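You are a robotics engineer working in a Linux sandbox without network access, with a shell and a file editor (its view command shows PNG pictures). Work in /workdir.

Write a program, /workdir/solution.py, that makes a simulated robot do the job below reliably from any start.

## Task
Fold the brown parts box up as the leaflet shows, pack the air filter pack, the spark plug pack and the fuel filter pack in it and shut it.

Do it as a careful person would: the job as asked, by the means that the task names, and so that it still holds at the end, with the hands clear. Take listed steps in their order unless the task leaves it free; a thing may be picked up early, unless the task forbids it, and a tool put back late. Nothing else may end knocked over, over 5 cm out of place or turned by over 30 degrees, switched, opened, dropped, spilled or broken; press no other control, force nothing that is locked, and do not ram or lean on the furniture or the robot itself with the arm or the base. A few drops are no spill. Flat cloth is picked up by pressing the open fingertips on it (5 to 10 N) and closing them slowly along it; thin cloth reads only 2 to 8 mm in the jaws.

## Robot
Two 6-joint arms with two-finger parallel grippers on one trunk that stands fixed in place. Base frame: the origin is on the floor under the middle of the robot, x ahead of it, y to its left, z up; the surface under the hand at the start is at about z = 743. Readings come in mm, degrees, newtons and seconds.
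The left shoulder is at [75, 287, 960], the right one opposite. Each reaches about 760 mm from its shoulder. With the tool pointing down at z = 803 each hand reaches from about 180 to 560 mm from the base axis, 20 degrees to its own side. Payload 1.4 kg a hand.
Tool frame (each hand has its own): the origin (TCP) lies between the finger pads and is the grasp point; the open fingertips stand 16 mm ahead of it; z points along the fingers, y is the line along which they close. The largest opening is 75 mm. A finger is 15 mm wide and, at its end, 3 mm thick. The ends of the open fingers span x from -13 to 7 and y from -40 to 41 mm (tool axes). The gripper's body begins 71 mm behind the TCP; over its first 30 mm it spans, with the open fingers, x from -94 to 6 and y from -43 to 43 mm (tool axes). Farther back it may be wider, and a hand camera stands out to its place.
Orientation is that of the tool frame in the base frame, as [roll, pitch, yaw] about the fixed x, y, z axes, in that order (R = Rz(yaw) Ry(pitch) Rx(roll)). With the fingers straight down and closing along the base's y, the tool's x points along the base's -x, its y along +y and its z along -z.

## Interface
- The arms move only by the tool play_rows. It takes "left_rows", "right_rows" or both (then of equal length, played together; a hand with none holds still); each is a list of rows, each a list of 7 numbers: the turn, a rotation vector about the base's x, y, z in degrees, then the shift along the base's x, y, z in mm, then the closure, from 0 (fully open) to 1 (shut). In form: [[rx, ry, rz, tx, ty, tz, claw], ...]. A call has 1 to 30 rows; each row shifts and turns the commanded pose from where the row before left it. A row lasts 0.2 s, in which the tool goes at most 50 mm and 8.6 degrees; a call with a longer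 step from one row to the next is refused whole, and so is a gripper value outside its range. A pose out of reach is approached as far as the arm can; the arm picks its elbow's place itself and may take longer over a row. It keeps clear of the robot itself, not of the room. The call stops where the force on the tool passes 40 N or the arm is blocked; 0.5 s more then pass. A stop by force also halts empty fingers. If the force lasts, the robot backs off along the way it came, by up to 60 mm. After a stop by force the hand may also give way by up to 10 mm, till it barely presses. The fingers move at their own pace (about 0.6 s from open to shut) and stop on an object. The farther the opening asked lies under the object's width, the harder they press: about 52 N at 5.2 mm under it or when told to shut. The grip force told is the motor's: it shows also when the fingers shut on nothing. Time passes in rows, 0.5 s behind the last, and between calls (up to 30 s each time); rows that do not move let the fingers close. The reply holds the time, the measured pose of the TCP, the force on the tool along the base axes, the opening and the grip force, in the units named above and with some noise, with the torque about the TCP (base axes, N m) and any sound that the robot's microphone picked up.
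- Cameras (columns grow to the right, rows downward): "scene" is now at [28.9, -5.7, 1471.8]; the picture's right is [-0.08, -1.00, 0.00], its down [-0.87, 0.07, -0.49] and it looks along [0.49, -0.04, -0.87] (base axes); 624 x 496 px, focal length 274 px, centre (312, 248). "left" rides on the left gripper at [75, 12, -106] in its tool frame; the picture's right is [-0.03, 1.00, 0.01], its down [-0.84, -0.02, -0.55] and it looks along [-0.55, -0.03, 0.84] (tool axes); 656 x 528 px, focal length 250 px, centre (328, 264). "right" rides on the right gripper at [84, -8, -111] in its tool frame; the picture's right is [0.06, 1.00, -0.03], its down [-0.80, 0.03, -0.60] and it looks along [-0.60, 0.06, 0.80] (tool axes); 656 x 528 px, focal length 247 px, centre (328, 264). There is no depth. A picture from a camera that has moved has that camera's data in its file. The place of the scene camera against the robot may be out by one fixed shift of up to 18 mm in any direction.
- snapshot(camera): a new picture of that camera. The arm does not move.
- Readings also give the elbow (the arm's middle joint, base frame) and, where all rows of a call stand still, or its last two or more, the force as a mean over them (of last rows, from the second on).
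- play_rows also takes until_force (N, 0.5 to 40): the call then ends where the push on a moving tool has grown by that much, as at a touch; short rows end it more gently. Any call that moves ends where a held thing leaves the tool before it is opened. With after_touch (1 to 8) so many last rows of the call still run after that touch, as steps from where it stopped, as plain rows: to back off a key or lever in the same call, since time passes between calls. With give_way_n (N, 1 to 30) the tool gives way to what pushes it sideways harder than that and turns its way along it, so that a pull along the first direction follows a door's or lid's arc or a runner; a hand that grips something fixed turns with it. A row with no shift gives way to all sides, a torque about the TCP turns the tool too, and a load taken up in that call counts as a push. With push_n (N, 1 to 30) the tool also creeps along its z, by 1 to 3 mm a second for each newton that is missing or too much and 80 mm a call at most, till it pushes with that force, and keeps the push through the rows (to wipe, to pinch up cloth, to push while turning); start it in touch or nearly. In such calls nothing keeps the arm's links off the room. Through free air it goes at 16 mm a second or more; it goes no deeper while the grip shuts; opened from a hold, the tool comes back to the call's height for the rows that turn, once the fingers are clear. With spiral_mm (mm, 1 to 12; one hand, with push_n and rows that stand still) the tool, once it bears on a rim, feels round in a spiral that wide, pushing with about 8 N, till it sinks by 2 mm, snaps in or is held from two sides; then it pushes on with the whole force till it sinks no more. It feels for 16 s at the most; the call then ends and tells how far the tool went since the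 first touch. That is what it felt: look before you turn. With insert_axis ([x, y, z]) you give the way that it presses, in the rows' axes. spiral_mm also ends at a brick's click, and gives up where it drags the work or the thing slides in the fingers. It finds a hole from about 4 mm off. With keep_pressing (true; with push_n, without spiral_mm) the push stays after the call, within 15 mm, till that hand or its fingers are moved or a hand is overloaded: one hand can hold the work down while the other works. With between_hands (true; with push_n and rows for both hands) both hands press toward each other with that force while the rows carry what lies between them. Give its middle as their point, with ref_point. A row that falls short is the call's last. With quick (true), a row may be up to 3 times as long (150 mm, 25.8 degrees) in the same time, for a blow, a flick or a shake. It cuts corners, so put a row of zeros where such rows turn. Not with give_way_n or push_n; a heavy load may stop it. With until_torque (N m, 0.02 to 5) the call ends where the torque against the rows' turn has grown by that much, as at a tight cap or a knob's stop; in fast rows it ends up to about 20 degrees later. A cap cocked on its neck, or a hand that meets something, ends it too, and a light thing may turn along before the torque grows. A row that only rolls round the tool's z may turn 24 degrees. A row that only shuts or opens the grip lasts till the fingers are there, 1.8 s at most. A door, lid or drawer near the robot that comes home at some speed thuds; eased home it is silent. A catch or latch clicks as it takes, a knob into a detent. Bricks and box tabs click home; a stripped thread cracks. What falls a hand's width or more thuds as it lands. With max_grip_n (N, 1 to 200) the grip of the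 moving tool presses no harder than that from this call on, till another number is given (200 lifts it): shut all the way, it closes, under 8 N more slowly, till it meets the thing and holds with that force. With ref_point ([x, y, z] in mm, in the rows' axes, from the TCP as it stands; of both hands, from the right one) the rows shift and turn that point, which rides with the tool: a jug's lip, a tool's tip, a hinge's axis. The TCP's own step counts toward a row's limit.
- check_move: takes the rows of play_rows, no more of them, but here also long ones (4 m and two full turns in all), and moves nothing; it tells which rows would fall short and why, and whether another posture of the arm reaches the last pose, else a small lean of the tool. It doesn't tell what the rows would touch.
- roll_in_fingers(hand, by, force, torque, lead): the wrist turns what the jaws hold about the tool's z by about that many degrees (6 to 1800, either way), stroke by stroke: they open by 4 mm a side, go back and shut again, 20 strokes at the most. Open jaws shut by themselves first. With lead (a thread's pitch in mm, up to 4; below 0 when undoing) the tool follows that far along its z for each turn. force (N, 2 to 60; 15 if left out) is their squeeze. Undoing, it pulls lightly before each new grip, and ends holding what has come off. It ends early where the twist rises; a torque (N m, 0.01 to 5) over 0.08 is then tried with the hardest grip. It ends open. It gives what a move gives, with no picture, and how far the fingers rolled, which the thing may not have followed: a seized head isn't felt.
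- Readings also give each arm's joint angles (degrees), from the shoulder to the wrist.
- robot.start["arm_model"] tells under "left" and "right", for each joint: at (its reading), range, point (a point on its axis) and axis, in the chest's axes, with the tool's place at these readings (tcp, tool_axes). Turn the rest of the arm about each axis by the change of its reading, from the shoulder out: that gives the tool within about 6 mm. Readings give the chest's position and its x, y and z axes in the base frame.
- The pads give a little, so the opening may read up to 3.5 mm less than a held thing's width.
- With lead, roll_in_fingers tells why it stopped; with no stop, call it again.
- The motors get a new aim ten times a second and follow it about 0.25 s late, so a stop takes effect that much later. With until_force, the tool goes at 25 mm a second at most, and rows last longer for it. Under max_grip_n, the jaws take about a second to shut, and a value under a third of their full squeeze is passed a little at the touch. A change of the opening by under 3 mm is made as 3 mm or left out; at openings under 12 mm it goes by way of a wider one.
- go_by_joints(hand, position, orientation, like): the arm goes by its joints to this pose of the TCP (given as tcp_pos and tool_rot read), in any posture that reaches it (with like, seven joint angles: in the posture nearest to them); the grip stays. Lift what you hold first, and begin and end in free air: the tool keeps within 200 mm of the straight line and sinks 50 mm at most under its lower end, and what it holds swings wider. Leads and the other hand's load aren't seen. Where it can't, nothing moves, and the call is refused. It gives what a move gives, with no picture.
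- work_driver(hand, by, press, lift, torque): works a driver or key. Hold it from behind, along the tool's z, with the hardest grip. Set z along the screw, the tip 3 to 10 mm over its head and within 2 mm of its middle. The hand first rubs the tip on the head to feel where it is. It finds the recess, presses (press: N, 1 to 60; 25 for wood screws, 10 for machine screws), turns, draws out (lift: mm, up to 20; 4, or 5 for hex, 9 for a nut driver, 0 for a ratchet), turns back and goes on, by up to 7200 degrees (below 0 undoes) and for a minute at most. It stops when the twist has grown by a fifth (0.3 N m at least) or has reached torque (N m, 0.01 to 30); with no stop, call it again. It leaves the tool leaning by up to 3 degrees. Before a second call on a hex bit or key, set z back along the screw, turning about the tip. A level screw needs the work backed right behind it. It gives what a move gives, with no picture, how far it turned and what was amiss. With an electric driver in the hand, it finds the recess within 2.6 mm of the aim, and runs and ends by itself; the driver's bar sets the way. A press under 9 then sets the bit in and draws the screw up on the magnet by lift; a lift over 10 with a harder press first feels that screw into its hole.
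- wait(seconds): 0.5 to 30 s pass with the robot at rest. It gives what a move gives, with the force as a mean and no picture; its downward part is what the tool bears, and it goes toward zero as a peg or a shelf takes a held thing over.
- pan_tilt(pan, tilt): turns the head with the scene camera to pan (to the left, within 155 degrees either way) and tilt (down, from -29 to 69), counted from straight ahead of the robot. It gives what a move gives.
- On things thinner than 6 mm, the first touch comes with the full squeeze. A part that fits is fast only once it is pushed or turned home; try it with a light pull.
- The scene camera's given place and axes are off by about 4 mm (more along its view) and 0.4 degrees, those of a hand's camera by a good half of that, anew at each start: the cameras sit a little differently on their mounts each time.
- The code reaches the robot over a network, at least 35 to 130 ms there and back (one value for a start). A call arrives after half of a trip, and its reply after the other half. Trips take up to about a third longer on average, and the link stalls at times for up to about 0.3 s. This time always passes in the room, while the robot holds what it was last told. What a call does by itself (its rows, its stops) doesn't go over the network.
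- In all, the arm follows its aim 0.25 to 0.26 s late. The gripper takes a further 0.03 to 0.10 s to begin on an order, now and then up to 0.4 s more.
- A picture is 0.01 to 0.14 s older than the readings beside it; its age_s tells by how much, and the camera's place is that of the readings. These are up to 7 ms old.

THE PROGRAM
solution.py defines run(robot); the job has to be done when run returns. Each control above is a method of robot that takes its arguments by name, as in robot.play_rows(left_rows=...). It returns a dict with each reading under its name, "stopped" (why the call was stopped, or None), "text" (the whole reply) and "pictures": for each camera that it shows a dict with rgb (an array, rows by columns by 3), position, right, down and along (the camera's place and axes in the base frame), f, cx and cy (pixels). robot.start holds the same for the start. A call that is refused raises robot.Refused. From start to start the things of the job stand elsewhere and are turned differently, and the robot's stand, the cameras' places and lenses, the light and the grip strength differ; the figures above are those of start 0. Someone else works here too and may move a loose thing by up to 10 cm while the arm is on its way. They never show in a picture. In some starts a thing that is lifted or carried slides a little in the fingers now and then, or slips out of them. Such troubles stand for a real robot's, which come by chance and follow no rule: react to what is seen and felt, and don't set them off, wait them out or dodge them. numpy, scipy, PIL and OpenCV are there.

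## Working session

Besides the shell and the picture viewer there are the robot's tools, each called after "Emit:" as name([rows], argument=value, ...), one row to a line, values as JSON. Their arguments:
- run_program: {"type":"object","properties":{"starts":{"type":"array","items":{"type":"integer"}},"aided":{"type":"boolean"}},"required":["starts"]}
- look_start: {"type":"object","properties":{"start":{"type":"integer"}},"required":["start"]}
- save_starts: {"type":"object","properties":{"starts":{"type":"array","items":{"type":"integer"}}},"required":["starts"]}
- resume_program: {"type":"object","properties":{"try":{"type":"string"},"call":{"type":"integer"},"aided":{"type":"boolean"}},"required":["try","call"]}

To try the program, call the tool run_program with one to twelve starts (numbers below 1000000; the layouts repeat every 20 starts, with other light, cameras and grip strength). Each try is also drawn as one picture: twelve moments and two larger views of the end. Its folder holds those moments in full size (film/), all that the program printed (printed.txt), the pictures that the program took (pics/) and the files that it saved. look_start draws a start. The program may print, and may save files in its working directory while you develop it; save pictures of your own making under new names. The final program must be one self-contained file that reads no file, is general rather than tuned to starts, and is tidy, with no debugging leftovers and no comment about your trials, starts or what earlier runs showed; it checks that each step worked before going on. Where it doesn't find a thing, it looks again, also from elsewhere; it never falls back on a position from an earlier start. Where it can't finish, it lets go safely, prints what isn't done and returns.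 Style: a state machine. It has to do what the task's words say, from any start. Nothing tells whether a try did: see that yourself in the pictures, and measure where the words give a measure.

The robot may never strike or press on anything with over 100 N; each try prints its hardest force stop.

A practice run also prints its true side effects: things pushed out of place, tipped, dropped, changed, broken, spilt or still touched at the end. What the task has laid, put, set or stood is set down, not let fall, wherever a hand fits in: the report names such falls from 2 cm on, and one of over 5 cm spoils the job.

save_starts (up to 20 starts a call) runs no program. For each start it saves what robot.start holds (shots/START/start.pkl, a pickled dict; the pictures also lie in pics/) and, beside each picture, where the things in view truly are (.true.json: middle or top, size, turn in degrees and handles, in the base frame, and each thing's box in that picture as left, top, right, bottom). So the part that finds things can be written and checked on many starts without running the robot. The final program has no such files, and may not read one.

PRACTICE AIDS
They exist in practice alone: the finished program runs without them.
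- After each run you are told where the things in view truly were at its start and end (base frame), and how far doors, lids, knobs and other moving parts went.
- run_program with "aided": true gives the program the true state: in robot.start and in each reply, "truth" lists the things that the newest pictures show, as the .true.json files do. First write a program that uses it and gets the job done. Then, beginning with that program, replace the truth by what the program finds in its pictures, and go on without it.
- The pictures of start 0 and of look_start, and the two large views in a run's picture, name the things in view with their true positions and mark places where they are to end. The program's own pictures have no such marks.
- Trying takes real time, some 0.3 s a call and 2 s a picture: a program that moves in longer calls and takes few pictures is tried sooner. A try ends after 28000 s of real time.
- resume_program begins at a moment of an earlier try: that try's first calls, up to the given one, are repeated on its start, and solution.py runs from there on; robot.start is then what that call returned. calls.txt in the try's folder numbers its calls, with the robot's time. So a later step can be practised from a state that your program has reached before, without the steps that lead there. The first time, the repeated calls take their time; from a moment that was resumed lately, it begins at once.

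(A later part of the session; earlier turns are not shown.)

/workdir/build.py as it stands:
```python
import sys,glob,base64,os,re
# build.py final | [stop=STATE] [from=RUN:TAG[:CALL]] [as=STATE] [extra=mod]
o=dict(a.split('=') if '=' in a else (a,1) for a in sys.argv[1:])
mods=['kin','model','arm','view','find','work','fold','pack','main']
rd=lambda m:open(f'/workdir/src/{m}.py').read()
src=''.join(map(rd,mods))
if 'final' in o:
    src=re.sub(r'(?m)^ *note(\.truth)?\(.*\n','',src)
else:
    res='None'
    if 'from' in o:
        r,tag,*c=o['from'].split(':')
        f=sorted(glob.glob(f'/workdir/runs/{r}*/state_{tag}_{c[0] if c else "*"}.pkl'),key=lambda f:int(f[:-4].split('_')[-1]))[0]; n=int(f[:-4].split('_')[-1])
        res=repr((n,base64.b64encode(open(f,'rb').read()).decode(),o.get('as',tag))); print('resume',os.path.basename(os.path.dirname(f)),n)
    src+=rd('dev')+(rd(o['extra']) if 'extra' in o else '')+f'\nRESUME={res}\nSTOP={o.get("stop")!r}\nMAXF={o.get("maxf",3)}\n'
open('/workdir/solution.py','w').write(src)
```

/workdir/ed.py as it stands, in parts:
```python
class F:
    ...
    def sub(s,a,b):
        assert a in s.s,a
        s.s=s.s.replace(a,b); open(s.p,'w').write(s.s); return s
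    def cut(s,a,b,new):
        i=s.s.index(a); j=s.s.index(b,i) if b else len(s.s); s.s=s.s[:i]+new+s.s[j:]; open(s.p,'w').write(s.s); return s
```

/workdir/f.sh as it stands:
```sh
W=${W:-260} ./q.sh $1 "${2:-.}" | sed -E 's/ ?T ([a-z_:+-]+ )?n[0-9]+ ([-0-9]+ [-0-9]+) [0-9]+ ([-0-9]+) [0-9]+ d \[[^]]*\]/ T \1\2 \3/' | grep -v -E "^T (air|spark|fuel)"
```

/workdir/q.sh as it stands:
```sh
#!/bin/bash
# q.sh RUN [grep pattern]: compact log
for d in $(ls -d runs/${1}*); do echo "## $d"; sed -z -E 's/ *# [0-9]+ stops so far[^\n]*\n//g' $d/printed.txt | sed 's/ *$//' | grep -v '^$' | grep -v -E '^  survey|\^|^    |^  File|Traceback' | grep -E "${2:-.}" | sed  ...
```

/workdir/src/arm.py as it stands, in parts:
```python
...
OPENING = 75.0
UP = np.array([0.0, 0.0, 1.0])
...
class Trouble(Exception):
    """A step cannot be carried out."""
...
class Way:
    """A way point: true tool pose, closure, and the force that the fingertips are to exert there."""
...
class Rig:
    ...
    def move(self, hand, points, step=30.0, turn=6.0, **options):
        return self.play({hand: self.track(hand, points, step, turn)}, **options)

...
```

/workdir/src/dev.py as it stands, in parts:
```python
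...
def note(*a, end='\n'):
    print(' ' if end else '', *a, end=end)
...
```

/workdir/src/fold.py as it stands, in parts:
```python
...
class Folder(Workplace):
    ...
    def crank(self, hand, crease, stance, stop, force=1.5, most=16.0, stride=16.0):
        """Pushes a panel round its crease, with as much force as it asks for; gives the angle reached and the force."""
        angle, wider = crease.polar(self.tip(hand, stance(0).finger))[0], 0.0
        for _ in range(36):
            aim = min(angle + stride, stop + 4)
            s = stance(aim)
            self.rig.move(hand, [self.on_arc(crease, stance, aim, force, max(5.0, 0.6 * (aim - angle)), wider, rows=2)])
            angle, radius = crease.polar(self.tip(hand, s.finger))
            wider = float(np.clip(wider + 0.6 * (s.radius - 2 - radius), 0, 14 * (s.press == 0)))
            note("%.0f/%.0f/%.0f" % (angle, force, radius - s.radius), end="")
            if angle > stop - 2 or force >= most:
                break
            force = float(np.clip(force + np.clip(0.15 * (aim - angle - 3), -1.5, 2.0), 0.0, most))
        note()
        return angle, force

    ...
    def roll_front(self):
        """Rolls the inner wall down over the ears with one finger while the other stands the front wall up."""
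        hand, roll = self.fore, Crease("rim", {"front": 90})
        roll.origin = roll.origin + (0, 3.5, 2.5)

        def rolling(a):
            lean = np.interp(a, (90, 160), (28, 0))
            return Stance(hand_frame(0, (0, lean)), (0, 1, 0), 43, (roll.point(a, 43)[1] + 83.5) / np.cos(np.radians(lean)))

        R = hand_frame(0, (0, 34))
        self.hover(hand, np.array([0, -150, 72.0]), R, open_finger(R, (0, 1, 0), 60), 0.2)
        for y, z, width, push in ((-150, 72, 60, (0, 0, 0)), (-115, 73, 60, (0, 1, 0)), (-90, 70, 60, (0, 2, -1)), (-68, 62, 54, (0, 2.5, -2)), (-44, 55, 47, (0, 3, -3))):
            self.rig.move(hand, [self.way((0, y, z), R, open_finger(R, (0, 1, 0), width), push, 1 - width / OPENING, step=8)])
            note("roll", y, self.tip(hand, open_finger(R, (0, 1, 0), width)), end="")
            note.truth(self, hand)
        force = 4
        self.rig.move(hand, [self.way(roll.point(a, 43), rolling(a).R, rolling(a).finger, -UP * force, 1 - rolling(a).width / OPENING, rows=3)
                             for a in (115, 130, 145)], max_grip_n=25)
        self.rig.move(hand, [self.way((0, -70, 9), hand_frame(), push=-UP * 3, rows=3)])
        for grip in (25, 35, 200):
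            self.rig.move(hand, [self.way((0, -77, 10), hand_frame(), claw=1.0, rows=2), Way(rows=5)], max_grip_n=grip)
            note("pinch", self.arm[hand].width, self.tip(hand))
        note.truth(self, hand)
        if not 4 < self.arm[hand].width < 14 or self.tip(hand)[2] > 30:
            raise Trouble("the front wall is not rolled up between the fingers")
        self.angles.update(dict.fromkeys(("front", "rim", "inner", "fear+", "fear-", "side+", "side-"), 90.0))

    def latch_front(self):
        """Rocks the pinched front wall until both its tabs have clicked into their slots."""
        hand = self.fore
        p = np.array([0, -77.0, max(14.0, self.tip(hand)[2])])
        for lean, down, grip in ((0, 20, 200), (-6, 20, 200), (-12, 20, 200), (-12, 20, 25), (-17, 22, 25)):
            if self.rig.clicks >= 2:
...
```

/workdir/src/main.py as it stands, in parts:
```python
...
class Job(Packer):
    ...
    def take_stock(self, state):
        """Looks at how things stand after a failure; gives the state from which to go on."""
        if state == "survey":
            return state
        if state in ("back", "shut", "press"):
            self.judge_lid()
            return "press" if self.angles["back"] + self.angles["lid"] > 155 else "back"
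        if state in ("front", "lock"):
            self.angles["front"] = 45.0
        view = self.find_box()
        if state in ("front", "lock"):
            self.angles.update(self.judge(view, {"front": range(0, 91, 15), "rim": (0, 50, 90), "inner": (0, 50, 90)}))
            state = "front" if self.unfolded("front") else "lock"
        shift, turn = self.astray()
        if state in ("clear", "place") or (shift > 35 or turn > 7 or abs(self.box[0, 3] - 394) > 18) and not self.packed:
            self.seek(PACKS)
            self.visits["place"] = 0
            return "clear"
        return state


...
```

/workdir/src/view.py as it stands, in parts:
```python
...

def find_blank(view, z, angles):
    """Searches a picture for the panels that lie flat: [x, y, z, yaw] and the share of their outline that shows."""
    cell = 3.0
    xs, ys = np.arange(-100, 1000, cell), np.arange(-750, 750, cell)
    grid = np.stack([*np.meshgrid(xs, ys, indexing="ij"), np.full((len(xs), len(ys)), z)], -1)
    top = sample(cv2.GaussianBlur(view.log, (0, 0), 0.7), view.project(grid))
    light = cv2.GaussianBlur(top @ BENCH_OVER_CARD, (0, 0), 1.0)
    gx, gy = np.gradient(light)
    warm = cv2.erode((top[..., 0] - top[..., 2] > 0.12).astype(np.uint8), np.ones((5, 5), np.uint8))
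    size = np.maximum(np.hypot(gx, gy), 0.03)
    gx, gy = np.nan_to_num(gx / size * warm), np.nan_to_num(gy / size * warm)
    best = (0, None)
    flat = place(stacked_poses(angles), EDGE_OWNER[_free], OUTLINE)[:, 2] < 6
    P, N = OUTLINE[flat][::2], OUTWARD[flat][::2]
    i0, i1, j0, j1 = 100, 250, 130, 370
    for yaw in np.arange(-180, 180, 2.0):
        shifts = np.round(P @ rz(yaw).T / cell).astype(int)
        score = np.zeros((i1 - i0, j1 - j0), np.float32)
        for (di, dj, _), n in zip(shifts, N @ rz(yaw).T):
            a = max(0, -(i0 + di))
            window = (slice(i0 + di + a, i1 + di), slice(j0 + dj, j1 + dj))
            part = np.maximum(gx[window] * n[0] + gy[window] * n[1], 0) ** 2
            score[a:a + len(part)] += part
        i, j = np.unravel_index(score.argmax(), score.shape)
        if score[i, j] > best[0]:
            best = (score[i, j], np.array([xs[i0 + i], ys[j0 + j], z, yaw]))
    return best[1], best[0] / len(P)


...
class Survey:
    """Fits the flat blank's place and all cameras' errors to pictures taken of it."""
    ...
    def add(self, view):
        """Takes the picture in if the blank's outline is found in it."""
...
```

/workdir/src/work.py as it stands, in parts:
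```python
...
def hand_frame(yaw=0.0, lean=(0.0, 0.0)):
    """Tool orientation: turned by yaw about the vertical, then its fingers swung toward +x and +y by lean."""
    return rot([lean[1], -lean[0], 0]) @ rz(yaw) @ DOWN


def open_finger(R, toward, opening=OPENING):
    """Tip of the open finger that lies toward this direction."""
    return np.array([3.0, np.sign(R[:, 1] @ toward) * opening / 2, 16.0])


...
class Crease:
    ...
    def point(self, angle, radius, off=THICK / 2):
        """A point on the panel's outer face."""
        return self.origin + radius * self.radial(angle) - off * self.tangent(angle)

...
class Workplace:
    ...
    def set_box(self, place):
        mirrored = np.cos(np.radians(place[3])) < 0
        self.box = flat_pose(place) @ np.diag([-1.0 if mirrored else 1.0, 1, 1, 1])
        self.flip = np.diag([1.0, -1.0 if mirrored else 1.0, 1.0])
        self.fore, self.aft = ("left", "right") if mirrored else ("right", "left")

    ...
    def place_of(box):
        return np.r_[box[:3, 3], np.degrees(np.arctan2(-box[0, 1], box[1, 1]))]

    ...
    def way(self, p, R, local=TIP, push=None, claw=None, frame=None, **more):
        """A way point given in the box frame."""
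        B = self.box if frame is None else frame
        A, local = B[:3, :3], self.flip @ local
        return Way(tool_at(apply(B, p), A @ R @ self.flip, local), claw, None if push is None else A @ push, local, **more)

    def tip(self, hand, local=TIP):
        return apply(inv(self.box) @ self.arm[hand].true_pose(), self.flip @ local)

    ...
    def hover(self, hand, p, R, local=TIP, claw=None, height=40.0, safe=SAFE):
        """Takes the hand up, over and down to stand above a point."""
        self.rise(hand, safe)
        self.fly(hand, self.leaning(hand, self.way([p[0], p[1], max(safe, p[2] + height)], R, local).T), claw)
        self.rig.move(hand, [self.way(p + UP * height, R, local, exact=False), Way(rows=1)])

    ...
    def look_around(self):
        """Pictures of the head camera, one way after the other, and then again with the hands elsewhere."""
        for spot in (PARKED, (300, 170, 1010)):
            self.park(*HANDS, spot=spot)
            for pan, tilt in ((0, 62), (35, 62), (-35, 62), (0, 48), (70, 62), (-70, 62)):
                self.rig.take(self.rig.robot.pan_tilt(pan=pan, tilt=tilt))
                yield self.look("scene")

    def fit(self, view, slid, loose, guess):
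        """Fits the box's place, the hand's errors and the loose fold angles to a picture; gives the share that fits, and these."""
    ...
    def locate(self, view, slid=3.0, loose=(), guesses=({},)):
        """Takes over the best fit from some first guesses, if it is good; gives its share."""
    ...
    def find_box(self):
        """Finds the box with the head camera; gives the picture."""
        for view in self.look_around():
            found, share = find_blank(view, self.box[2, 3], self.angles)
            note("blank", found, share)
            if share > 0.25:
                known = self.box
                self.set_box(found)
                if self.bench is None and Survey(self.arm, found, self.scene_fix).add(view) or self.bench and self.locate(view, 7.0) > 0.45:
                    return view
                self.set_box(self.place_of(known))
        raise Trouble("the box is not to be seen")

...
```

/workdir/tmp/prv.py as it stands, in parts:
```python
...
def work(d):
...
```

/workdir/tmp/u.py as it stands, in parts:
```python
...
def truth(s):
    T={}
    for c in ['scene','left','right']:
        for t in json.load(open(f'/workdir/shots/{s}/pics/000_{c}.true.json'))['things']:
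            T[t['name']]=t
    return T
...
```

```bash
cd /workdir && for s in 37 35; do ./f.sh 076_start$s | sed -n '/==  *front/,/Trouble/p' | head -42 | cut -c1-190; echo; done
```

```text
== front call 391 t 547.4
 hold left [-2.8 9.9 -5.8] [-2.1 1.6 23.9]
 locate right 0.67 [-3.2 -3.3] {'inner': 17}
 24/1/-6 33/0/-1 38/0/1 44/1/2 49/1/3 52/2/2
 pinch 2.1 [1.6 -150.1 17.1] T 398 -78 1 rim=20 inner=32
 carried 2.1 [88.8 79.1] T 398 -79 1 side+=82 front=83 fear+=88 rim=3 inner=3
 slid 56.8 [47 52.3] T 398 -79 1 front=39 fear+=81 inner=10
 pinch 2.3 [46.7 51.8] T 398 -79 1 front=45 rim=6 inner=5
 rim 15 5 2.3 [32.9 54.1] T 398 -79 1 front=34 rim=22
 rim 30 2 2.3 [39.9 52.3] T 398 -79 1 front=39 rim=24
 rim 45 2 2.3 [37.1 52.7] T 398 -79 1 front=37 rim=35 inner=8
 rim 60 3 2.3 [33.7 52.9] T 398 -79 1 front=33 rim=49
 rim 75 4 2.3 [25.9 53.6] T 398 -79 1 front=25 rim=68
 rim 88 4 2.3 [20.1 53.6] T 398 -79 1 front=19 rim=82
 rim 100 4 2.3 [19.6 52.7] T 398 -79 1 rim=90
 T crease_rim 398 -79 1 front=33 rim=46 inner=11
 roll -150 [1 -151.4 74.2] T 398 -79 1
 roll -115 [-0.3 -116.7 74 ] T 398 -79 1 front=41 inner=13
 roll -90 [0.3 -91.1 69.5] T 398 -79 1 front=57 rim=57 inner=16
 roll -68 [0.6 -68.1 63.5] T 399 -79 1 front=72 fear+=86 rim=68 inner=18
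 roll -44 [0.4 -45.1 58.5] T 399 -79 1 side-=83 fear-=109 front=90 fear+=110 rim=65
 pinch 31.7 [-0.9 -63.8 48.3]
 pinch 15.9 [-1 -68.2 50.4]
 # 447 stopped in row 2 (right hand): the force on the tool passed its limit at 40 N (the readings are from after the stop); 
 pinch 10.1 [-1.3 -70.6 57.2]
 T 399 -79 1 side-=85 side+=87 fear-=97 fear+=93
!! Trouble front 448 the front wall is not rolled up between the fingers roll_front
== front call 459 t 627.9
 hold left [-4.6 5.7 -7.1] [-2.4 2.5 24.9]
 locate right 0.73 [-3.2 -3.6] {'inner': 5}
 6/1/-6
 pinch 0.0 [1.7 -118.5 64.1] T 399 -79 1 side+=85
!! Trouble front 469 the inner wall is not between the fingers raise_front
== front call 480 t 663.4
 hold left [-5.3 7.3 -8.6] [-2.3 3.8 27.2]
 locate right 0.71 [-4.5 -0.2] {'inner': 4}
 5/1/-6
 pinch 0.0 [1.4 -119.3 63.6] T 397 -80 1
!! Trouble front 490 the inner wall is not between the fingers raise_front

== front call 383 t 539.2
 hold right [-1.3 6.4 -7.6] [0 -0.9 24.1]
 locate left 0.46 [-1.1 0.5] {'inner': 7}
 locate left 0.45 [0.2 0.8] {'inner': 6}
 18/1/-4 27/0/-1 33/0/1 39/1/2 44/1/3 52/2/2
 pinch 2.0 [2.6 -150.1 15.8] T 412 83 -178 front=3 rim=17 inner=33
 carried 2.0 [89.7 73.3] T 412 83 -178 front=90 rim=0 fear-=90 inner=1 fear+=90
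 slid 56.4 [48 50.6] T 412 83 -178 front=42 rim=3 fear-=86 inner=8 fear+=85
 pinch 2.4 [47.6 50.1] T 412 83 -178 front=49 inner=3
 rim 15 5 2.7 [43.7 51.3] T 412 83 -178 rim=10
 rim 30 5 2.7 [46.8 51.1] T 412 83 -178 front=53 rim=14
 rim 45 7 3.1 [48.2 51.4] T 412 83 -178 front=57 rim=20
 rim 60 11 4.4 [23.4 56.9] T 412 83 -178 front=29 rim=63
 rim 75 9 4.4 [24 54.9] T 412 83 -178 rim=73
 rim 88 8 2.4 [13.4 58.3] T 412 83 -178 front=14 rim=89 inner=6
 T crease_rim 412 83 -178 front=38 rim=44 inner=10
 roll -150 [0.7 -150.4 75 ] T 412 83 -178
 roll -115 [0.7 -114.9 73.9] T 412 83 -178 front=48
 roll -90 [-0.2 -89.4 72.3] T 412 83 -178 front=64 rim=55 inner=13
 roll -68 [-1.9 -66.5 65.9] T 412 83 -178 front=82 rim=62 fear-=88 fear+=88
 roll -44 [-2.7 -45.6 58.3] T 412 83 -178 front=91 rim=64 fear-=99 inner=21 fear+=99
 pinch 20.7 [-2.5 -75.1 17.5]
 pinch 20.1 [-2.4 -75.3 17.4]
 pinch 17.3 [-2.9 -75.1 17.6]
 T 412 83 -178 rim=79 fear-=90 inner=87 side-=89 fear+=90 side+=89
!! Trouble front 438 the front wall is not rolled up between the fingers roll_front
== front call 449 t 621.3
 hold right [-1.5 6.5 -7.7] [-2.3 -0.7 23.7]
 roll -150 [1.9 -152.8 74.8] T 412 83 -178
 roll -115 [1.1 -114.5 72.7] T 412 83 -178
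 roll -90 [0.9 -88 70.1] T 412 83 -178
 roll -68 [0.6 -67.2 64.3] T 412 83 -178 front=61 rim=57
 roll -44 [0 -51.1 55.6] T 412 83 -178 front=77 fear-=104 inner=49 fear+=92
 pinch 38.1 [-1.5 -67.3 40.1]
 pinch 33.3 [-1.3 -69.9 39.6]
 pinch 27.2 [-1.7 -70.5 39.7]
 T 412 83 -178 front=90 rim=-7 fear-=101 inner=130 side-=92
!! Trouble front 470 the front wall is not rolled up between the fingers roll_front
== front call 481 t 669.8
 hold right [-1.1 4.4 -7.8] [-0.9 0 24 ]
 roll -150 [2.1 -152.9 73.8] T 411 83 -178
 roll -115 [-0.5 -114.6 74.2] T 411 83 -178
```

```bash
cd /workdir && cp -r src src_bak076 && grep -h "T crease_rim" runs/07[56]*/printed.txt | sed -E 's/.*\] //' | tr '\n' ';' && cat > /tmp/e.py <<'EOF'
from ed import F
f=F('src/fold.py')
f.sub('''            wider = float(np.clip(wider + 0.6 * (s.radius - 2 - radius), 0, 14 * (s.press == 0)))
''','''            wider = float(np.clip(wider + 0.6 * (s.radius - 2 - radius), -8 * (s.press > 0), 14 * (s.press == 0)))
''')
f.sub('''            if angle > stop - 2 or force >= most:
                break
''','''            if angle > aim + 35:
                return angle, 0.0
            if angle > stop - 2 or force >= most:
                break
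''')
f.sub('''gives the angle reached and the force."""''','''gives the finger's angle and the force, none if it slipped off."""''')
f.cut('''        def rolling(a):''','''        self.angles.update(dict.fromkeys(("front", "rim"''','''        def rolling(a):
            lean = np.interp(a, (60, 90, 160), (40, 28, 0))
            R, p = hand_frame(0, (0, lean)), roll.point(a, 43)
            width = (p[1] + 83.5) / np.cos(np.radians(lean))
            push = (0, np.interp(a, (70, 115), (2.5, 0)), np.interp(a, (60, 115), (-1, -4)))
            return self.way(p, R, open_finger(R, (0, 1, 0), width), push, 1 - width / OPENING, rows=3)

        R = hand_frame(0, (0, 45))
        finger = open_finger(R, (0, 1, 0), 50)
        self.hover(hand, np.array([0, -150, 72.0]), R, finger, 1 - 50 / OPENING)
        for y, z, force in ((-150, 72, 0), (-115, 74, 1), (-90, 78, 2), (-68, 79, 2.5), (-49, 79, 3)):
            self.rig.move(hand, [self.way((0, y, z), R, finger, (0, force, 0), step=8)])
            note("roll", y, self.tip(hand, finger), end="")
            note.truth(self, hand)
        for angles in ((70, 90), (115, 130, 145)):
            self.rig.move(hand, [rolling(a) for a in angles], max_grip_n=25)
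            note("roll", angles, self.tip(hand), end="")
            note.truth(self, hand)
        self.rig.move(hand, [self.way((0, -70, 9), hand_frame(), push=-UP * 3, rows=3)])
        for grip, lean in ((25, 0), (200, 0), (200, 8), (200, 16)):
            if self.arm[hand].width > 12 and self.tip(hand)[2] < 36:
                self.rig.move(hand, [self.way((0, -77, 10), hand_frame(0, (0, lean)), claw=1.0, rows=2), Way(rows=5)], max_grip_n=grip)
                note("pinch", self.arm[hand].width, self.tip(hand), end="")
                note.truth(self, hand)
        if not 4 < self.arm[hand].width < 14 or self.tip(hand)[2] > 30:
            raise Trouble("the front wall is not rolled up between the fingers")
''')
w=F('src/work.py')
w.cut('''        for view in self.look_around():
            found, share = find_blank''','''        raise Trouble("the box is not to be seen")''','''        known, folded = self.place_of(self.box), any(self.angles.values())

        def fitting(place):
            self.set_box(place)
            return self.fit(view, 7.0, (), {})[0]

        for view in self.look_around():
            found, share = find_blank(view, known[2], self.angles, known[3], 30 if folded else 180)
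            note("blank", found, share)
            self.set_box(max(known, found, key=fitting) if folded else found)
            if share > 0.25 and (self.locate(view, 7.0) > 0.45 if self.bench else Survey(self.arm, found, self.scene_fix).add(view)):
                return view
            self.set_box(known)
''')
v=F('src/view.py')
v.sub('def find_blank(view, z, angles):','def find_blank(view, z, angles, heading, spread):')
v.sub('for yaw in np.arange(-180, 180, 2.0):','for yaw in heading + np.arange(-spread, spread, 2.0):')
m=F('src/main.py')
m.sub('''"rim": (0, 50, 90), "inner": (0, 50, 90)}))''','''"rim": (0, 50, 90)[self.angles["rim"] > 25:], "inner": (10, 50, 90)}))''')
EOF
cat ed.py; python3 /tmp/e.py 2>&1 | tail -3; PYTHONPATH=. python3 /tmp/e.py; ls runs/076_start37/*.pkl runs/076_start35/*.pkl runs/076_start40/*.pkl runs/076_start38/*.pkl | xargs -n1 basename | tr '\n' ' '
```

```text
inner=15 rim=46 front=33;inner=14 rim=46 front=36;front=30 rim=45 inner=18;front=36 rim=46 inner=13;rim=46 inner=13 front=35;rim=41 front=33;inner=13 rim=51 front=31;rim=44 inner=12 front=34;front=38 rim=44 inner=10;front=33 rim=46 inner=11;front=35 rim=50 inner=10;front=33 rim=50 inner=9;front=33 rim=48 inner=10;rim=45 front=39;class F:
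    def __init__(s,p): s.p='/workdir/'+p; s.s=open(s.p).read()
    def sub(s,a,b):
        assert a in s.s,a
        s.s=s.s.replace(a,b); open(s.p,'w').write(s.s); return s
    def cut(s,a,b,new):
        i=s.s.index(a); j=s.s.index(b,i) if b else len(s.s); s.s=s.s[:i]+new+s.s[j:]; open(s.p,'w').write(s.s); return s
state_clear_23.pkl state_clear_45.pkl state_clear_67.pkl state_clear_89.pkl state_ears_259.pkl state_ears_316.pkl state_ears_382.pkl state_front_383.pkl state_lock_515.pkl state_place_108.pkl state_place_126.pkl state_place_90.pkl state_sides_160.pkl state_trouble_447.pkl state_trouble_479.pkl state_trouble_522.pkl state_trouble_554.pkl views.pkl state_clear_23.pkl state_clear_45.pkl state_clear_67.pkl state_ears_258.pkl state_ears_315.pkl state_ears_390.pkl state_front_391.pkl state_place_108.pkl state_place_126.pkl state_place_68.pkl state_place_89.pkl state_sides_160.pkl state_trouble_457.pkl state_trouble_478.pkl state_trouble_499.pkl views.pkl state_clear_23.pkl state_clear_45.pkl state_clear_67.pkl state_ears_277.pkl state_ears_332.pkl state_ears_406.pkl state_ears_531.pkl state_front_407.pkl state_lock_476.pkl state_lock_532.pkl state_pack_486.pkl state_pack_542.pkl state_place_105.pkl state_place_123.pkl state_place_509.pkl state_place_524.pkl state_place_68.pkl state_place_86.pkl state_sides_157.pkl state_sides_530.pkl state_trouble_504.pkl state_trouble_727.pkl state_trouble_755.pkl state_trouble_783.pkl state_wings_626.pkl views.pkl state_back_587.pkl state_back_662.pkl state_back_734.pkl state_back_812.pkl state_back_893.pkl state_clear_23.pkl state_clear_45.pkl state_ears_201.pkl state_ears_257.pkl state_ears_323.pkl state_front_324.pkl state_lock_393.pkl state_pack_403.pkl state_place_46.pkl state_place_62.pkl state_shut_629.pkl state_shut_701.pkl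 state_shut_779.pkl state_shut_860.pkl state_sides_96.pkl state_trouble_901.pkl state_trouble_911.pkl state_trouble_922.pkl state_wings_466.pkl state_wings_584.pkl views.pkl Traceback (most recent call last):
  File "/tmp/e.py", line 3, in <module>
    f.sub('''            wider = float(np.clip(wider + 0.6 * (s.radius - 2 - radius), 0, 14 * (s.press == 0)))
    ~~~~~^^^^^^^^^^^^^^^^^^^^^^^^^^^^^^^^^^^^^^^^^^^^^^^^^^^^^^^^^^^^^^^^^^^^^^^^^^^^^^^^^^^^^^^^^^^^^^^^^^^^^
    ''','''            wider = float(np.clip(wider + 0.6 * (s.radius - 2 - radius), -8 * (s.press > 0), 14 * (s.press == 0)))
    ^^^^^^^^^^^^^^^^^^^^^^^^^^^^^^^^^^^^^^^^^^^^^^^^^^^^^^^^^^^^^^^^^^^^^^^^^^^^^^^^^^^^^^^^^^^^^^^^^^^^^^^^^^^^^^^^^^^^^^^^^
    ''')
    ^^^^
  File "/workdir/ed.py", line 4, in sub
    assert a in s.s,a
           ^^^^^^^^
AssertionError:             wider = float(np.clip(wider + 0.6 * (s.radius - 2 - radius), 0, 14 * (s.press == 0)))
```

```bash
cd /workdir && diff -rq src src_bak076; grep -n "steer\|(200, 16)" src/fold.py | head; sed -n '/def find_box/,/not to be seen/p' src/work.py; python3 build.py final && python3 dry.py 390 -85 0 2>&1 | tail -12; python3 build.py stop=pack from=076_start37:front
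```

```text
Files src/fold.py and src_bak076/fold.py differ
Files src/main.py and src_bak076/main.py differ
Files src/view.py and src_bak076/view.py differ
Files src/work.py and src_bak076/work.py differ
240:        for grip, lean in ((25, 0), (200, 0), (200, 8), (200, 16)):
339:        lag = self.steer(guide, [fork(a, 140, OPENING, 8) for a in (56, 64, 67, 67)])
341:        lag = self.steer(guide, [fork(66, 141, 48, 8), fork(66, 130, 46, 12), fork(66, 118, 44, 18)] + [fork(65, r, 44, 20) for r in (109, 103, 103)], lag)
344:        lag = self.steer(guide, [fork(a, 103, 44, 20) for a in (70, 74, 77, 78)], lag)
347:        self.steer(guide, [fork(79, 109, 60, 16), fork(79, 113, OPENING, 10)], lag * UP)
    def find_box(self):
        """Finds the box with the head camera; gives the picture."""
        known, folded = self.place_of(self.box), any(self.angles.values())

        def fitting(place):
            self.set_box(place)
            return self.fit(view, 7.0, (), {})[0]

        for view in self.look_around():
            found, share = find_blank(view, known[2], self.angles, known[3], 30 if folded else 180)
            note("blank", found, share)
            self.set_box(max(known, found, key=fitting) if folded else found)
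            if share > 0.25 and (self.locate(view, 7.0) > 0.45 if self.bench else Survey(self.arm, found, self.scene_fix).add(view)):
                return view
            self.set_box(known)
        raise Trouble("the box is not to be seen")
['sides:1829>pry:1328', 'ears:1839>pry:1328', 'front:1855>pry:1328', 'wings:1899>pry:1328', 'wings:1899>pry:1328', 'press:1926']
resume 076_start37 391
```

Emit:
resume_program(try="076_start37", call=391, aided=true)

```text
start 37: the program ran to its end; ended at 645 s after 84 calls; force stops 0; side effects: none; picture: runs/077_start37/film.png
truly, at the start (base frame, mm): brown parts box middle [505.0, 17.0, 745.0], turned 53.0 degrees; air filter pack middle [387.0, -386.0, 754.0], turned 50.0 degrees; brown parts box inside top [504.0, 18.0, 747.0], turned 53.0 degrees; spark plug pack middle [574.0, -274.0, 756.0], turned 158.0 degrees; fuel filter pack middle [582.0, 317.0, 755.0], turned 85.0 degrees; brown parts box left lid wing middle [266.0, 57.0, 745.0], turned to 0.0 degrees (shut 90.0, open 0.0); brown parts box lid middle [336.0, 144.0, 745.0], turned to -0.0 degrees (shut 90.0, open 0.0); brown parts box back wall middle [418.0, 82.0, 745.0], turned to -0.0 degrees (shut 90.0, open 0.0); brown parts box left back ear middle [345.0, -16.0, 745.0], turned to 0.0 degrees (shut 90.0, open 0.0); brown parts box lid flap middle [258.0, 204.0, 745.0], turned to -0.0 degrees (shut 90.0, open 0.0); brown parts box right lid wing middle [401.0, 236.0, 745.0], turned to 0.0 degrees (shut 90.0, open 0.0); brown parts box left side middle [431.0, -81.0, 745.0], turned to 0.0 degrees (shut 90.0, open 0.0); brown parts box right back ear middle [493.0, 180.0, 745.0], turned to 0.0 degrees (shut 90.0, open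 0.0); brown parts box right side middle [579.0, 116.0, 745.0], turned to -0.0 degrees (shut 90.0, open 0.0); brown parts box left front ear middle [517.0, -146.0, 745.0], turned to -0.0 degrees (shut 90.0, open 0.0); brown parts box front wall middle [591.0, -48.0, 745.0], turned to -0.0 degrees (shut 90.0, open 0.0)
truly, at the end (base frame, mm): brown parts box middle [398.0, -79.0, 745.0], turned 1.0 degrees; air filter pack middle [387.0, -386.0, 754.0], turned 50.0 degrees; brown parts box inside top [398.0, -78.0, 747.0], turned 1.0 degrees; spark plug pack middle [464.0, -409.0, 756.0], turned -135.0 degrees; fuel filter pack middle [383.0, 384.0, 755.0], turned 1.0 degrees; brown parts box wall top middle [399.0, -158.0, 798.0], turned to 89.8 degrees (shut 90.0, open 0.0); brown parts box inner wall middle [399.0, -154.0, 772.0], turned to 89.4 degrees (shut 90.0, open 0.0); brown parts box front wall middle [399.0, -161.0, 772.0], turned to 89.5 degrees (shut 90.0, open 0.0); brown parts box left front ear middle [332.0, -159.0, 772.0], turned to 89.6 degrees (shut 90.0, open 0.0); brown parts box right front ear middle [467.0, -157.0, 772.0], turned to 89.6 degrees (shut 90.0, open 0.0); brown parts box left side middle [301.0, -81.0, 772.0], turned to 89.2 degrees (shut 90.0, open 0.0); brown parts box right side middle [495.0, -78.0, 772.0], turned to 89.2 degrees (shut 90.0, open 0.0); brown parts box left back ear middle [329.0, 0.0, 772.0], turned to 85.7 degrees (shut 90.0, open 0.0); brown parts box right back ear middle [465.0, 3.0, 772.0], turned to 84.4 degrees (shut 90.0, open 0.0); brown parts box back wall middle [396.0, 29.0, 745.0], turned to -0.1 degrees (shut 90.0, open 0.0); brown parts box lid middle [395.0, 132.0, 745.0], turned to 0.1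 degrees (shut 90.0, open 0.0)
truly, parts that move: brown parts box left lid wing turns from 90 (shut) to 0 (open) degrees: 0 at the start, 0 to 0 on the way, 0 at the end; brown parts box lid turns from 90 (shut) to 0 (open) degrees: -0 at the start, -0 to 0.1 on the way, 0.1 at the end; brown parts box back wall turns from 90 (shut) to 0 (open) degrees: -0 at the start, -0.2 to 0.3 on the way, -0.1 at the end; brown parts box left back ear turns from 90 (shut) to 0 (open) degrees: 0 at the start, -20.2 to 162.3 on the way, 85.7 at the end; brown parts box lid flap turns from 90 (shut) to 0 (open) degrees: -0 at the start, -0 to -0 on the way, 0 at the end; brown parts box right lid wing turns from 90 (shut) to 0 (open) degrees: 0 at the start, 0 to 0.1 on the way, 0.1 at the end; brown parts box left side turns from 90 (shut) to 0 (open) degrees: 0 at the start, 0 to 143.8 on the way, 89.2 at the end; brown parts box right back ear turns from 90 (shut) to 0 (open) degrees: 0 at the start, -24.9 to 159.4 on the way, 84.4 at the end
```

```bash
cd /workdir && ./f.sh 077_start37 | sed -n '/T crease_rim/,$p' | cut -c1-170; python3 build.py stop=pack from=076_start35:front
```

```text
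 T crease_rim 398 -79 1 front=32 rim=46 inner=11
 roll -150 [0.9 -151.5 74.8] T 398 -79 1
 roll -115 [-0.3 -115.9 73.1] T 398 -79 1 front=41
 roll -90 [-0.4 -90.3 78.6] T 398 -79 1 front=56 rim=52 inner=15
 roll -68 [-0.4 -67.5 81.4] T 398 -79 1 fear+=84 front=65 rim=57 inner=17
 roll -49 [0.1 -51 82.3] T 398 -79 1 fear+=88 front=81 rim=47
 roll (70, 90) [-1.3 -57.5 49.7] T 398 -79 1 fear-=96 fear+=96 front=88 rim=55 inner=29
 roll (115, 130, 145) [-2.4 -66.4 25.5] T 398 -79 1 side-=90 side+=90 fear-=90 fear+=90 rim=97 inner=42
 pinch 21.2 [-1.6 -70 14.8] T 398 -79 1 rim=92 inner=70
 pinch 8.5 [-1.9 -74.5 16.1] T 398 -79 1 front=90 rim=72 inner=108
 latch 0 8.5 [-2.2 -75.8 13.5] 0
 latch -6 8.7 [-2.5 -75.1 13.5] 0
 latch -12 10.3 [-2.7 -75 13.3] 0
 # 457 heard: click, click
 latch -12 12.0 [-2.6 -75.9 13.3] 2
 T latch_front 399 -79 1 rim=80 inner=100
 T end 398 -79 1
== lock call 465 t 632.8
 locate right 0.96 [4.3 2.1] {}
 locate right 0.96 [0.4 0.2] {}
 judge right {'front': 90}
 press [-5.7 -78.1 48 ]
 T press_down:right 398 -79 1 rim=90 inner=89
 locate right 0.95 [1.1 0.2] {}
 judge right {'front': 90}
 T end 398 -79 1
FINAL pack back=-0 bear-=86 bear+=84 side-=89 side+=89 lid=0 fear-=90 wing-=0 fear+=90 wing+=0 front=90 rim=90 inner=89
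resume 076_start35 383
```

Emit:
resume_program(try="076_start35", call=383, aided=true)

```text
start 35: the program ran to its end; ended at 637 s after 83 calls; force stops 0; side effects: none; picture: runs/078_start35/film.png
truly, at the start (base frame, mm): brown parts box middle [437.0, 137.0, 741.0], turned -156.0 degrees; air filter pack middle [510.0, -293.0, 751.0], turned -103.0 degrees; brown parts box inside top [438.0, 135.0, 742.0], turned -156.0 degrees; spark plug pack middle [555.0, 339.0, 751.0], turned 97.0 degrees; fuel filter pack middle [357.0, -278.0, 751.0], turned 117.0 degrees; brown parts box front wall middle [393.0, 236.0, 741.0], turned to -0.0 degrees (shut 90.0, open 0.0); brown parts box wall top middle [381.0, 263.0, 741.0], turned to -0.0 degrees (shut 90.0, open 0.0); brown parts box right back ear middle [368.0, -11.0, 741.0], turned to 0.0 degrees (shut 90.0, open 0.0); brown parts box right front ear middle [281.0, 186.0, 741.0], turned to -0.0 degrees (shut 90.0, open 0.0); brown parts box inner wall middle [370.0, 290.0, 741.0], turned to -0.0 degrees (shut 90.0, open 0.0); brown parts box right lid wing middle [421.0, -105.0, 741.0], turned to 0.0 degrees (shut 90.0, open 0.0); brown parts box right side middle [325.0, 87.0, 741.0], turned to 0.0 degrees (shut 90.0, open 0.0); brown parts box left front ear middle [506.0, 285.0, 741.0], turned to -0.0 degrees (shut 90.0, open 0.0); brown parts box left side middle [550.0, 187.0, 741.0], turned to 0.0 degrees (shut 90.0, open 0.0); brown parts box back wall middle [481.0, 38.0, 741.0], turned to -0.0 degrees (shut 90.0, open 0.0); brown parts box lid middle [523.0, -56.0, 741.0], turned to 0.0 degrees (shut 90.0, open 0.0)
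truly, at the end (base frame, mm): brown parts box middle [412.0, 83.0, 741.0], turned -178.0 degrees; air filter pack middle [400.0, -372.0, 751.0], turned -180.0 degrees; brown parts box inside top [412.0, 81.0, 742.0], turned -178.0 degrees; spark plug pack middle [404.0, 387.0, 751.0], turned -1.0 degrees; fuel filter pack middle [385.0, -448.0, 751.0], turned 0.0 degrees; brown parts box wall top middle [409.0, 161.0, 794.0], turned to 90.1 degrees (shut 90.0, open 0.0); brown parts box inner wall middle [409.0, 157.0, 768.0], turned to 89.2 degrees (shut 90.0, open 0.0); brown parts box front wall middle [409.0, 164.0, 767.0], turned to 89.5 degrees (shut 90.0, open 0.0); brown parts box right side middle [315.0, 79.0, 767.0], turned to 89.2 degrees (shut 90.0, open 0.0); brown parts box left side middle [509.0, 86.0, 767.0], turned to 89.2 degrees (shut 90.0, open 0.0); brown parts box left back ear middle [482.0, 6.0, 768.0], turned to 89.1 degrees (shut 90.0, open 0.0); brown parts box right back ear middle [347.0, 0.0, 768.0], turned to 86.5 degrees (shut 90.0, open 0.0); brown parts box back wall middle [416.0, -26.0, 741.0], turned to -0.0 degrees (shut 90.0, open 0.0); brown parts box lid middle [420.0, -128.0, 741.0], turned to 0.0 degrees (shut 90.0, open 0.0); brown parts box right lid wing middle [307.0, -136.0, 741.0], turned to 0.1 degrees (shut 90.0, open 0.0); brown parts box left lid wing middle [532.0, -128.0, 741.0], turned to 0.1 degrees (shut 90.0, open 0.0)
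truly, parts that move: brown parts box front wall turns from 90 (shut) to 0 (open) degrees: -0 at the start, -0.1 to 90.5 on the way, 89.5 at the end; brown parts box wall top turns from 90 (shut) to 0 (open) degrees: -0 at the start, -0 to 97.6 on the way, 90.1 at the end; brown parts box right back ear turns from 90 (shut) to 0 (open) degrees: 0 at the start, -19.2 to 163.5 on the way, 86.5 at the end; brown parts box right front ear turns from 90 (shut) to 0 (open) degrees: -0 at the start, -19.3 to 157.4 on the way, 89.6 at the end; brown parts box inner wall turns from 90 (shut) to 0 (open) degrees: -0 at the start, -0 to 108.3 on the way, 89.2 at the end; brown parts box right lid wing turns from 90 (shut) to 0 (open) degrees: 0 at the start, 0 to 0.1 on the way, 0.1 at the end; brown parts box right side turns from 90 (shut) to 0 (open) degrees: 0 at the start, 0 to 143.3 on the way, 89.2 at the end; brown parts box left front ear turns from 90 (shut) to 0 (open) degrees: -0 at the start, -22 to 160 on the way, 89.6 at the end
```

```bash
cd /workdir && ./f.sh 078_start35 | sed -n '/T crease_rim/,$p' | cut -c1-170
```

```text
 T crease_rim 412 83 -178 front=37 rim=48 inner=10
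 roll -150 [0.6 -150.3 75 ] T 412 83 -178
 roll -115 [0.3 -114.9 74.4] T 412 83 -178 front=46
 roll -90 [0.4 -88.5 78.4] T 412 83 -178 front=62 rim=52 inner=12
 roll -68 [-0.1 -66.2 81.7] T 412 83 -178 front=72 rim=55
 roll -49 [0.3 -50 81.9] T 412 83 -178 fear+=92 fear-=93 front=89 rim=47
 roll (70, 90) [-1.6 -61.5 45 ] T 412 83 -178 fear+=95 fear-=95 rim=66 inner=22
 roll (115, 130, 145) [-1.7 -70 23.8] T 412 83 -178 side+=90 side-=90 fear+=91 fear-=91 rim=98 inner=41
 pinch 20.7 [-1.5 -74.3 17.6] T 412 83 -178 rim=95 inner=65
 pinch 16.7 [-1.7 -74.6 17.9] T 412 83 -178 rim=81 inner=85
 pinch 10.5 [-0.9 -78.9 18.4] T 412 83 -178 rim=70 inner=108
 latch 0 8.5 [-1.7 -81 15.2] 0
 latch -6 9.5 [-2.2 -80 14.7] 0
 # 448 heard: click, click
 latch -12 11.6 [-2.5 -80.4 14.5] 2
 T latch_front 412 83 -178 rim=80 inner=99
 T end 412 83 -178
== lock call 456 t 624.8
 locate left 0.99 [-0.2 -2.4] {}
 locate left 0.99 [-0 -0.2] {}
 judge left {'front': 90}
 press [-4.4 -76 47.9]
 T press_down:left 412 83 -178 rim=90 inner=89
 locate left 0.99 [0.4 -0.3] {}
 judge left {'front': 90}
 T end 412 83 -178
FINAL pack back=-0 bear+=89 bear-=86 side+=89 side-=89 lid=0 fear+=90 fear-=90 wing+=0 wing-=0 front=90 rim=90 inner=89
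```

```bash
cd /workdir && python3 build.py
```

```text
(no output)
```

Emit:
run_program(starts=[41,43,44,45,46,47,48,49,53,56,58,60], aided=true)

```text
start 41: the program ran to its end; ended at 1155 s after 784 calls; force stops 0; side effects: none; picture: runs/079_start41/film.png
truly, at the start (base frame, mm): brown parts box middle [324.0, -102.0, 734.0], turned 2.0 degrees; air filter pack middle [324.0, -352.0, 743.0], turned 176.0 degrees; brown parts box inside top [324.0, -101.0, 735.0], turned 2.0 degrees; spark plug pack middle [484.0, -377.0, 745.0], turned -32.0 degrees; fuel filter pack middle [420.0, 357.0, 744.0], turned -130.0 degrees; brown parts box lid middle [318.0, 109.0, 734.0], turned to 0.0 degrees (shut 90.0, open 0.0); brown parts box back wall middle [321.0, 6.0, 734.0], turned to -0.0 degrees (shut 90.0, open 0.0); brown parts box left lid wing middle [205.0, 109.0, 734.0], turned to 0.0 degrees (shut 90.0, open 0.0); brown parts box left back ear middle [198.0, 2.0, 734.0], turned to 0.0 degrees (shut 90.0, open 0.0); brown parts box wall top middle [328.0, -241.0, 734.0], turned to -0.0 degrees (shut 90.0, open 0.0); brown parts box front wall middle [327.0, -211.0, 734.0], turned to -0.0 degrees (shut 90.0, open 0.0); brown parts box inner wall middle [328.0, -270.0, 734.0], turned to -0.0 degrees (shut 90.0, open 0.0); brown parts box lid flap middle [315.0, 207.0, 734.0], turned to 0.0 degrees (shut 90.0, open 0.0); brown parts box right lid wing middle [430.0, 115.0, 734.0], turned to 0.0 degrees (shut 90.0, open 0.0); brown parts box right back ear middle [444.0, 8.0, 734.0], turned to 0.0 degrees (shut 90.0, open 0.0); brown parts box left front ear middle [204.0, -213.0, 734.0], turned to -0.0 degrees (shut 90.0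, open 0.0)
truly, at the end (base frame, mm): brown parts box wall top middle [400.0, -155.0, 787.0], turned to 88.0 degrees (shut 90.0, open 0.0); brown parts box front wall middle [400.0, -158.0, 761.0], turned to 89.5 degrees (shut 90.0, open 0.0); brown parts box inner wall middle [400.0, -151.0, 761.0], turned to 91.2 degrees (shut 90.0, open 0.0); brown parts box left side middle [306.0, -74.0, 761.0], turned to 89.6 degrees (shut 90.0, open 0.0); brown parts box left lid wing middle [310.0, -69.0, 764.0], turned to 89.5 degrees (shut 90.0, open 0.0); brown parts box lid middle [402.0, -70.0, 784.0], turned to 94.2 degrees (shut 90.0, open 0.0)
truly, parts that move: brown parts box lid turns from 90 (shut) to 0 (open) degrees: 0 at the start, -0.8 to 94.2 on the way, 94.2 at the end; brown parts box back wall turns from 90 (shut) to 0 (open) degrees: -0 at the start, -1.5 to 90.5 on the way, 87.8 at the end; brown parts box left lid wing turns from 90 (shut) to 0 (open) degrees: 0 at the start, 0 to 169.8 on the way, 89.5 at the end; brown parts box left back ear turns from 90 (shut) to 0 (open) degrees: 0 at the start, -13.9 to 163.7 on the way, 89.6 at the end; brown parts box wall top turns from 90 (shut) to 0 (open) degrees: -0 at the start, -0.1 to 95.7 on the way, 88 at the end; brown parts box front wall turns from 90 (shut) to 0 (open) degrees: -0 at the start, -0.2 to 90.5 on the way, 89.5 at the end; brown parts box inner wall turns from 90 (shut) to 0 (open) degrees: -0 at the start, -0 to 109.4 on the way, 91.2 at the end; brown parts box lid flap turns from 90 (shut) to 0 (open) degrees: 0 at the start, 0 to 116.5 on the way, 85.6 at the end

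start 43: the program ran to its end; ended at 378 s after 267 calls; force stops 0; side effects: none; picture: runs/079_start43/film.png
truly, at the start (base frame, mm): brown parts box middle [356.0, 110.0, 736.0], turned 2.0 degrees; air filter pack middle [517.0, -268.0, 746.0], turned -11.0 degrees; brown parts box inside top [356.0, 112.0, 738.0], turned 2.0 degrees; spark plug pack middle [203.0, 450.0, 747.0], turned 28.0 degrees; fuel filter pack middle [347.0, -137.0, 747.0], turned -49.0 degrees; brown parts box inner wall middle [363.0, -57.0, 736.0], turned to -0.0 degrees (shut 90.0, open 0.0); brown parts box wall top middle [362.0, -28.0, 736.0], turned to -0.0 degrees (shut 90.0, open 0.0); brown parts box front wall middle [360.0, 2.0, 736.0], turned to -0.0 degrees (shut 90.0, open 0.0); brown parts box left front ear middle [238.0, -2.0, 736.0], turned to -0.0 degrees (shut 90.0, open 0.0); brown parts box back wall middle [351.0, 219.0, 736.0], turned to -0.0 degrees (shut 90.0, open 0.0); brown parts box right front ear middle [483.0, 8.0, 736.0], turned to -0.0 degrees (shut 90.0, open 0.0); brown parts box left back ear middle [228.0, 213.0, 736.0], turned to 0.0 degrees (shut 90.0, open 0.0); brown parts box lid middle [347.0, 321.0, 736.0], turned to 0.0 degrees (shut 90.0, open 0.0); brown parts box left lid wing middle [234.0, 320.0, 736.0], turned to 0.0 degrees (shut 90.0, open 0.0); brown parts box left side middle [233.0, 105.0, 736.0], turned to 0.0 degrees (shut 90.0, open 0.0); brown parts box right back ear middle [474.0, 223.0, 736.0], turned to 0.0 degrees (shut 90.0, open 0.0)
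truly, at the end (base frame, mm): brown parts box middle [398.0, -76.0, 736.0], turned 0.0 degrees; air filter pack middle [409.0, -371.0, 746.0], turned 0.0 degrees; brown parts box inside top [398.0, -75.0, 738.0], turned 0.0 degrees; spark plug pack middle [203.0, 450.0, 747.0], turned 28.0 degrees; fuel filter pack middle [393.0, -447.0, 747.0], turned -179.0 degrees; brown parts box inner wall middle [399.0, -244.0, 737.0], turned to 0.0 degrees (shut 90.0, open 0.0); brown parts box left front ear middle [277.0, -184.0, 745.0], turned to 0.0 degrees (shut 90.0, open 0.0); brown parts box lid flap middle [397.0, 233.0, 737.0], turned to 0.0 degrees (shut 90.0, open 0.0); brown parts box wall top middle [399.0, -215.0, 737.0], turned to -0.0 degrees (shut 90.0, open 0.0); brown parts box front wall middle [399.0, -185.0, 737.0], turned to 0.1 degrees (shut 90.0, open 0.0); brown parts box left lid wing middle [285.0, 138.0, 737.0], turned to 0.1 degrees (shut 90.0, open 0.0); brown parts box lid middle [397.0, 135.0, 736.0], turned to 0.0 degrees (shut 90.0, open 0.0); brown parts box left side middle [276.0, -77.0, 745.0], turned to 19.2 degrees (shut 90.0, open 0.0); brown parts box right front ear middle [521.0, -183.0, 741.0], turned to 0.0 degrees (shut 90.0, open 0.0); brown parts box right lid wing middle [510.0, 139.0, 737.0], turned to 0.1 degrees (shut 90.0, open 0.0); brown parts box left back ear middle [276.0, 31.0, 745.0], turned to 0.0 degrees (shut 90.0, open 0.0)
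truly, parts that move: brown parts box inner wall turns from 90 (shut) to 0 (open) degrees: -0 at the start, -0 to 0.1 on the way, 0 at the end; brown parts box wall top turns from 90 (shut) to 0 (open) degrees: -0 at the start, -0.1 to -0 on the way, -0 at the end; brown parts box front wall turns from 90 (shut) to 0 (open) degrees: -0 at the start, -0 to 0.2 on the way, 0.1 at the end; brown parts box left front ear turns from 90 (shut) to 0 (open) degrees: -0 at the start, -0 to -0 on the way, 0 at the end; brown parts box back wall turns from 90 (shut) to 0 (open) degrees: -0 at the start, -0 to -0 on the way, -0 at the end; brown parts box right front ear turns from 90 (shut) to 0 (open) degrees: -0 at the start, -0 to -0 on the way, 0 at the end; brown parts box left back ear turns from 90 (shut) to 0 (open) degrees: 0 at the start, 0 to 0 on the way, 0 at the end; brown parts box lid turns from 90 (shut) to 0 (open) degrees: 0 at the start, 0 to 0 on the way, 0 at the end

start 44: the program ran to its end; ended at 952 s after 707 calls; force stops 0; side effects: none; picture: runs/079_start44/film.png
truly, at the start (base frame, mm): brown parts box middle [421.0, -79.0, 742.0], turned 13.0 degrees; air filter pack middle [380.0, -391.0, 752.0], turned -23.0 degrees; brown parts box inside top [420.0, -77.0, 743.0], turned 13.0 degrees; spark plug pack middle [639.0, -272.0, 753.0], turned -82.0 degrees; fuel filter pack middle [442.0, 336.0, 752.0], turned -56.0 degrees; brown parts box left front ear middle [324.0, -210.0, 742.0], turned to -0.0 degrees (shut 90.0, open 0.0); brown parts box left lid wing middle [264.0, 106.0, 742.0], turned to 0.0 degrees (shut 90.0, open 0.0); brown parts box lid middle [375.0, 128.0, 742.0], turned to 0.0 degrees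 (shut 90.0, open 0.0); brown parts box left back ear middle [277.0, 0.0, 742.0], turned to 0.0 degrees (shut 90.0, open 0.0); brown parts box back wall middle [397.0, 27.0, 742.0], turned to -0.0 degrees (shut 90.0, open 0.0); brown parts box left side middle [301.0, -105.0, 742.0], turned to 0.0 degrees (shut 90.0, open 0.0); brown parts box front wall middle [444.0, -184.0, 742.0], turned to -0.0 degrees (shut 90.0, open 0.0); brown parts box wall top middle [451.0, -213.0, 742.0], turned to -0.0 degrees (shut 90.0, open 0.0); brown parts box inner wall middle [457.0, -242.0, 742.0], turned to -0.0 degrees (shut 90.0, open 0.0); brown parts box lid flap middle [353.0, 224.0, 742.0], turned to 0.0 degrees (shut 90.0, open 0.0); brown parts box right lid wing middle [484.0, 155.0, 742.0], turned to 0.0 degrees (shut 90.0, open 0.0)
truly, at the end (base frame, mm): brown parts box middle [388.0, -179.0, 742.0], turned -3.0 degrees; air filter pack middle [389.0, -176.0, 755.0], turned -94.0 degrees; brown parts box inside top [388.0, -178.0, 743.0], turned -3.0 degrees; spark plug pack middle [326.0, -171.0, 756.0], turned -93.0 degrees; fuel filter pack middle [444.0, -180.0, 755.0], turned -92.0 degrees; brown parts box left front ear middle [317.0, -254.0, 769.0], turned to 89.6 degrees (shut 90.0, open 0.0); brown parts box wall top middle [384.0, -258.0, 795.0], turned to 89.1 degrees (shut 90.0, open 0.0); brown parts box front wall middle [384.0, -261.0, 769.0], turned to 89.5 degrees (shut 90.0, open 0.0); brown parts box inner wall middle [385.0, -254.0, 769.0], turned to 90.1 degrees (shut 90.0, open 0.0); brown parts box left side middle [292.0, -174.0, 769.0], turned to 89.1 degrees (shut 90.0, open 0.0); brown parts box right side middle [485.0, -184.0, 769.0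], turned to 89.3 degrees (shut 90.0, open 0.0); brown parts box left back ear middle [325.0, -97.0, 769.0], turned to 89.0 degrees (shut 90.0, open 0.0); brown parts box left lid wing middle [299.0, -46.0, 861.0], turned to 78.4 degrees (shut 90.0, open 0.0); brown parts box back wall middle [393.0, -79.0, 761.0], turned to 44.4 degrees (shut 90.0, open 0.0); brown parts box lid flap middle [396.0, -21.0, 940.0], turned to 59.6 degrees (shut 90.0, open 0.0); brown parts box right back ear middle [460.0, -103.0, 769.0], turned to 86.0 degrees (shut 90.0, open 0.0)
truly, parts that move: brown parts box left front ear turns from 90 (shut) to 0 (open) degrees: -0 at the start, -20.3 to 161 on the way, 89.6 at the end; brown parts box left lid wing turns from 90 (shut) to 0 (open) degrees: 0 at the start, 0 to 170.8 on the way, 78.4 at the end; brown parts box lid turns from 90 (shut) to 0 (open) degrees: 0 at the start, -0.6 to 50.8 on the way, 25.5 at the end; brown parts box left back ear turns from 90 (shut) to 0 (open) degrees: 0 at the start, -20.2 to 165.7 on the way, 89 at the end; brown parts box back wall turns from 90 (shut) to 0 (open) degrees: -0 at the start, -0.6 to 90.6 on the way, 44.4 at the end; brown parts box left side turns from 90 (shut) to 0 (open) degrees: 0 at the start, 0 to 143.8 on the way, 89.1 at the end; brown parts box front wall turns from 90 (shut) to 0 (open) degrees: -0 at the start, -0.1 to 90.5 on the way, 89.5 at the end; brown parts box wall top turns from 90 (shut) to 0 (open) degrees: -0 at the start, -0.3 to 97.2 on the way, 89.1 at the end

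start 45: the program ran to its end; ended at 546 s after 367 calls; force stops 0; side effects: none; picture: runs/079_start45/film.png
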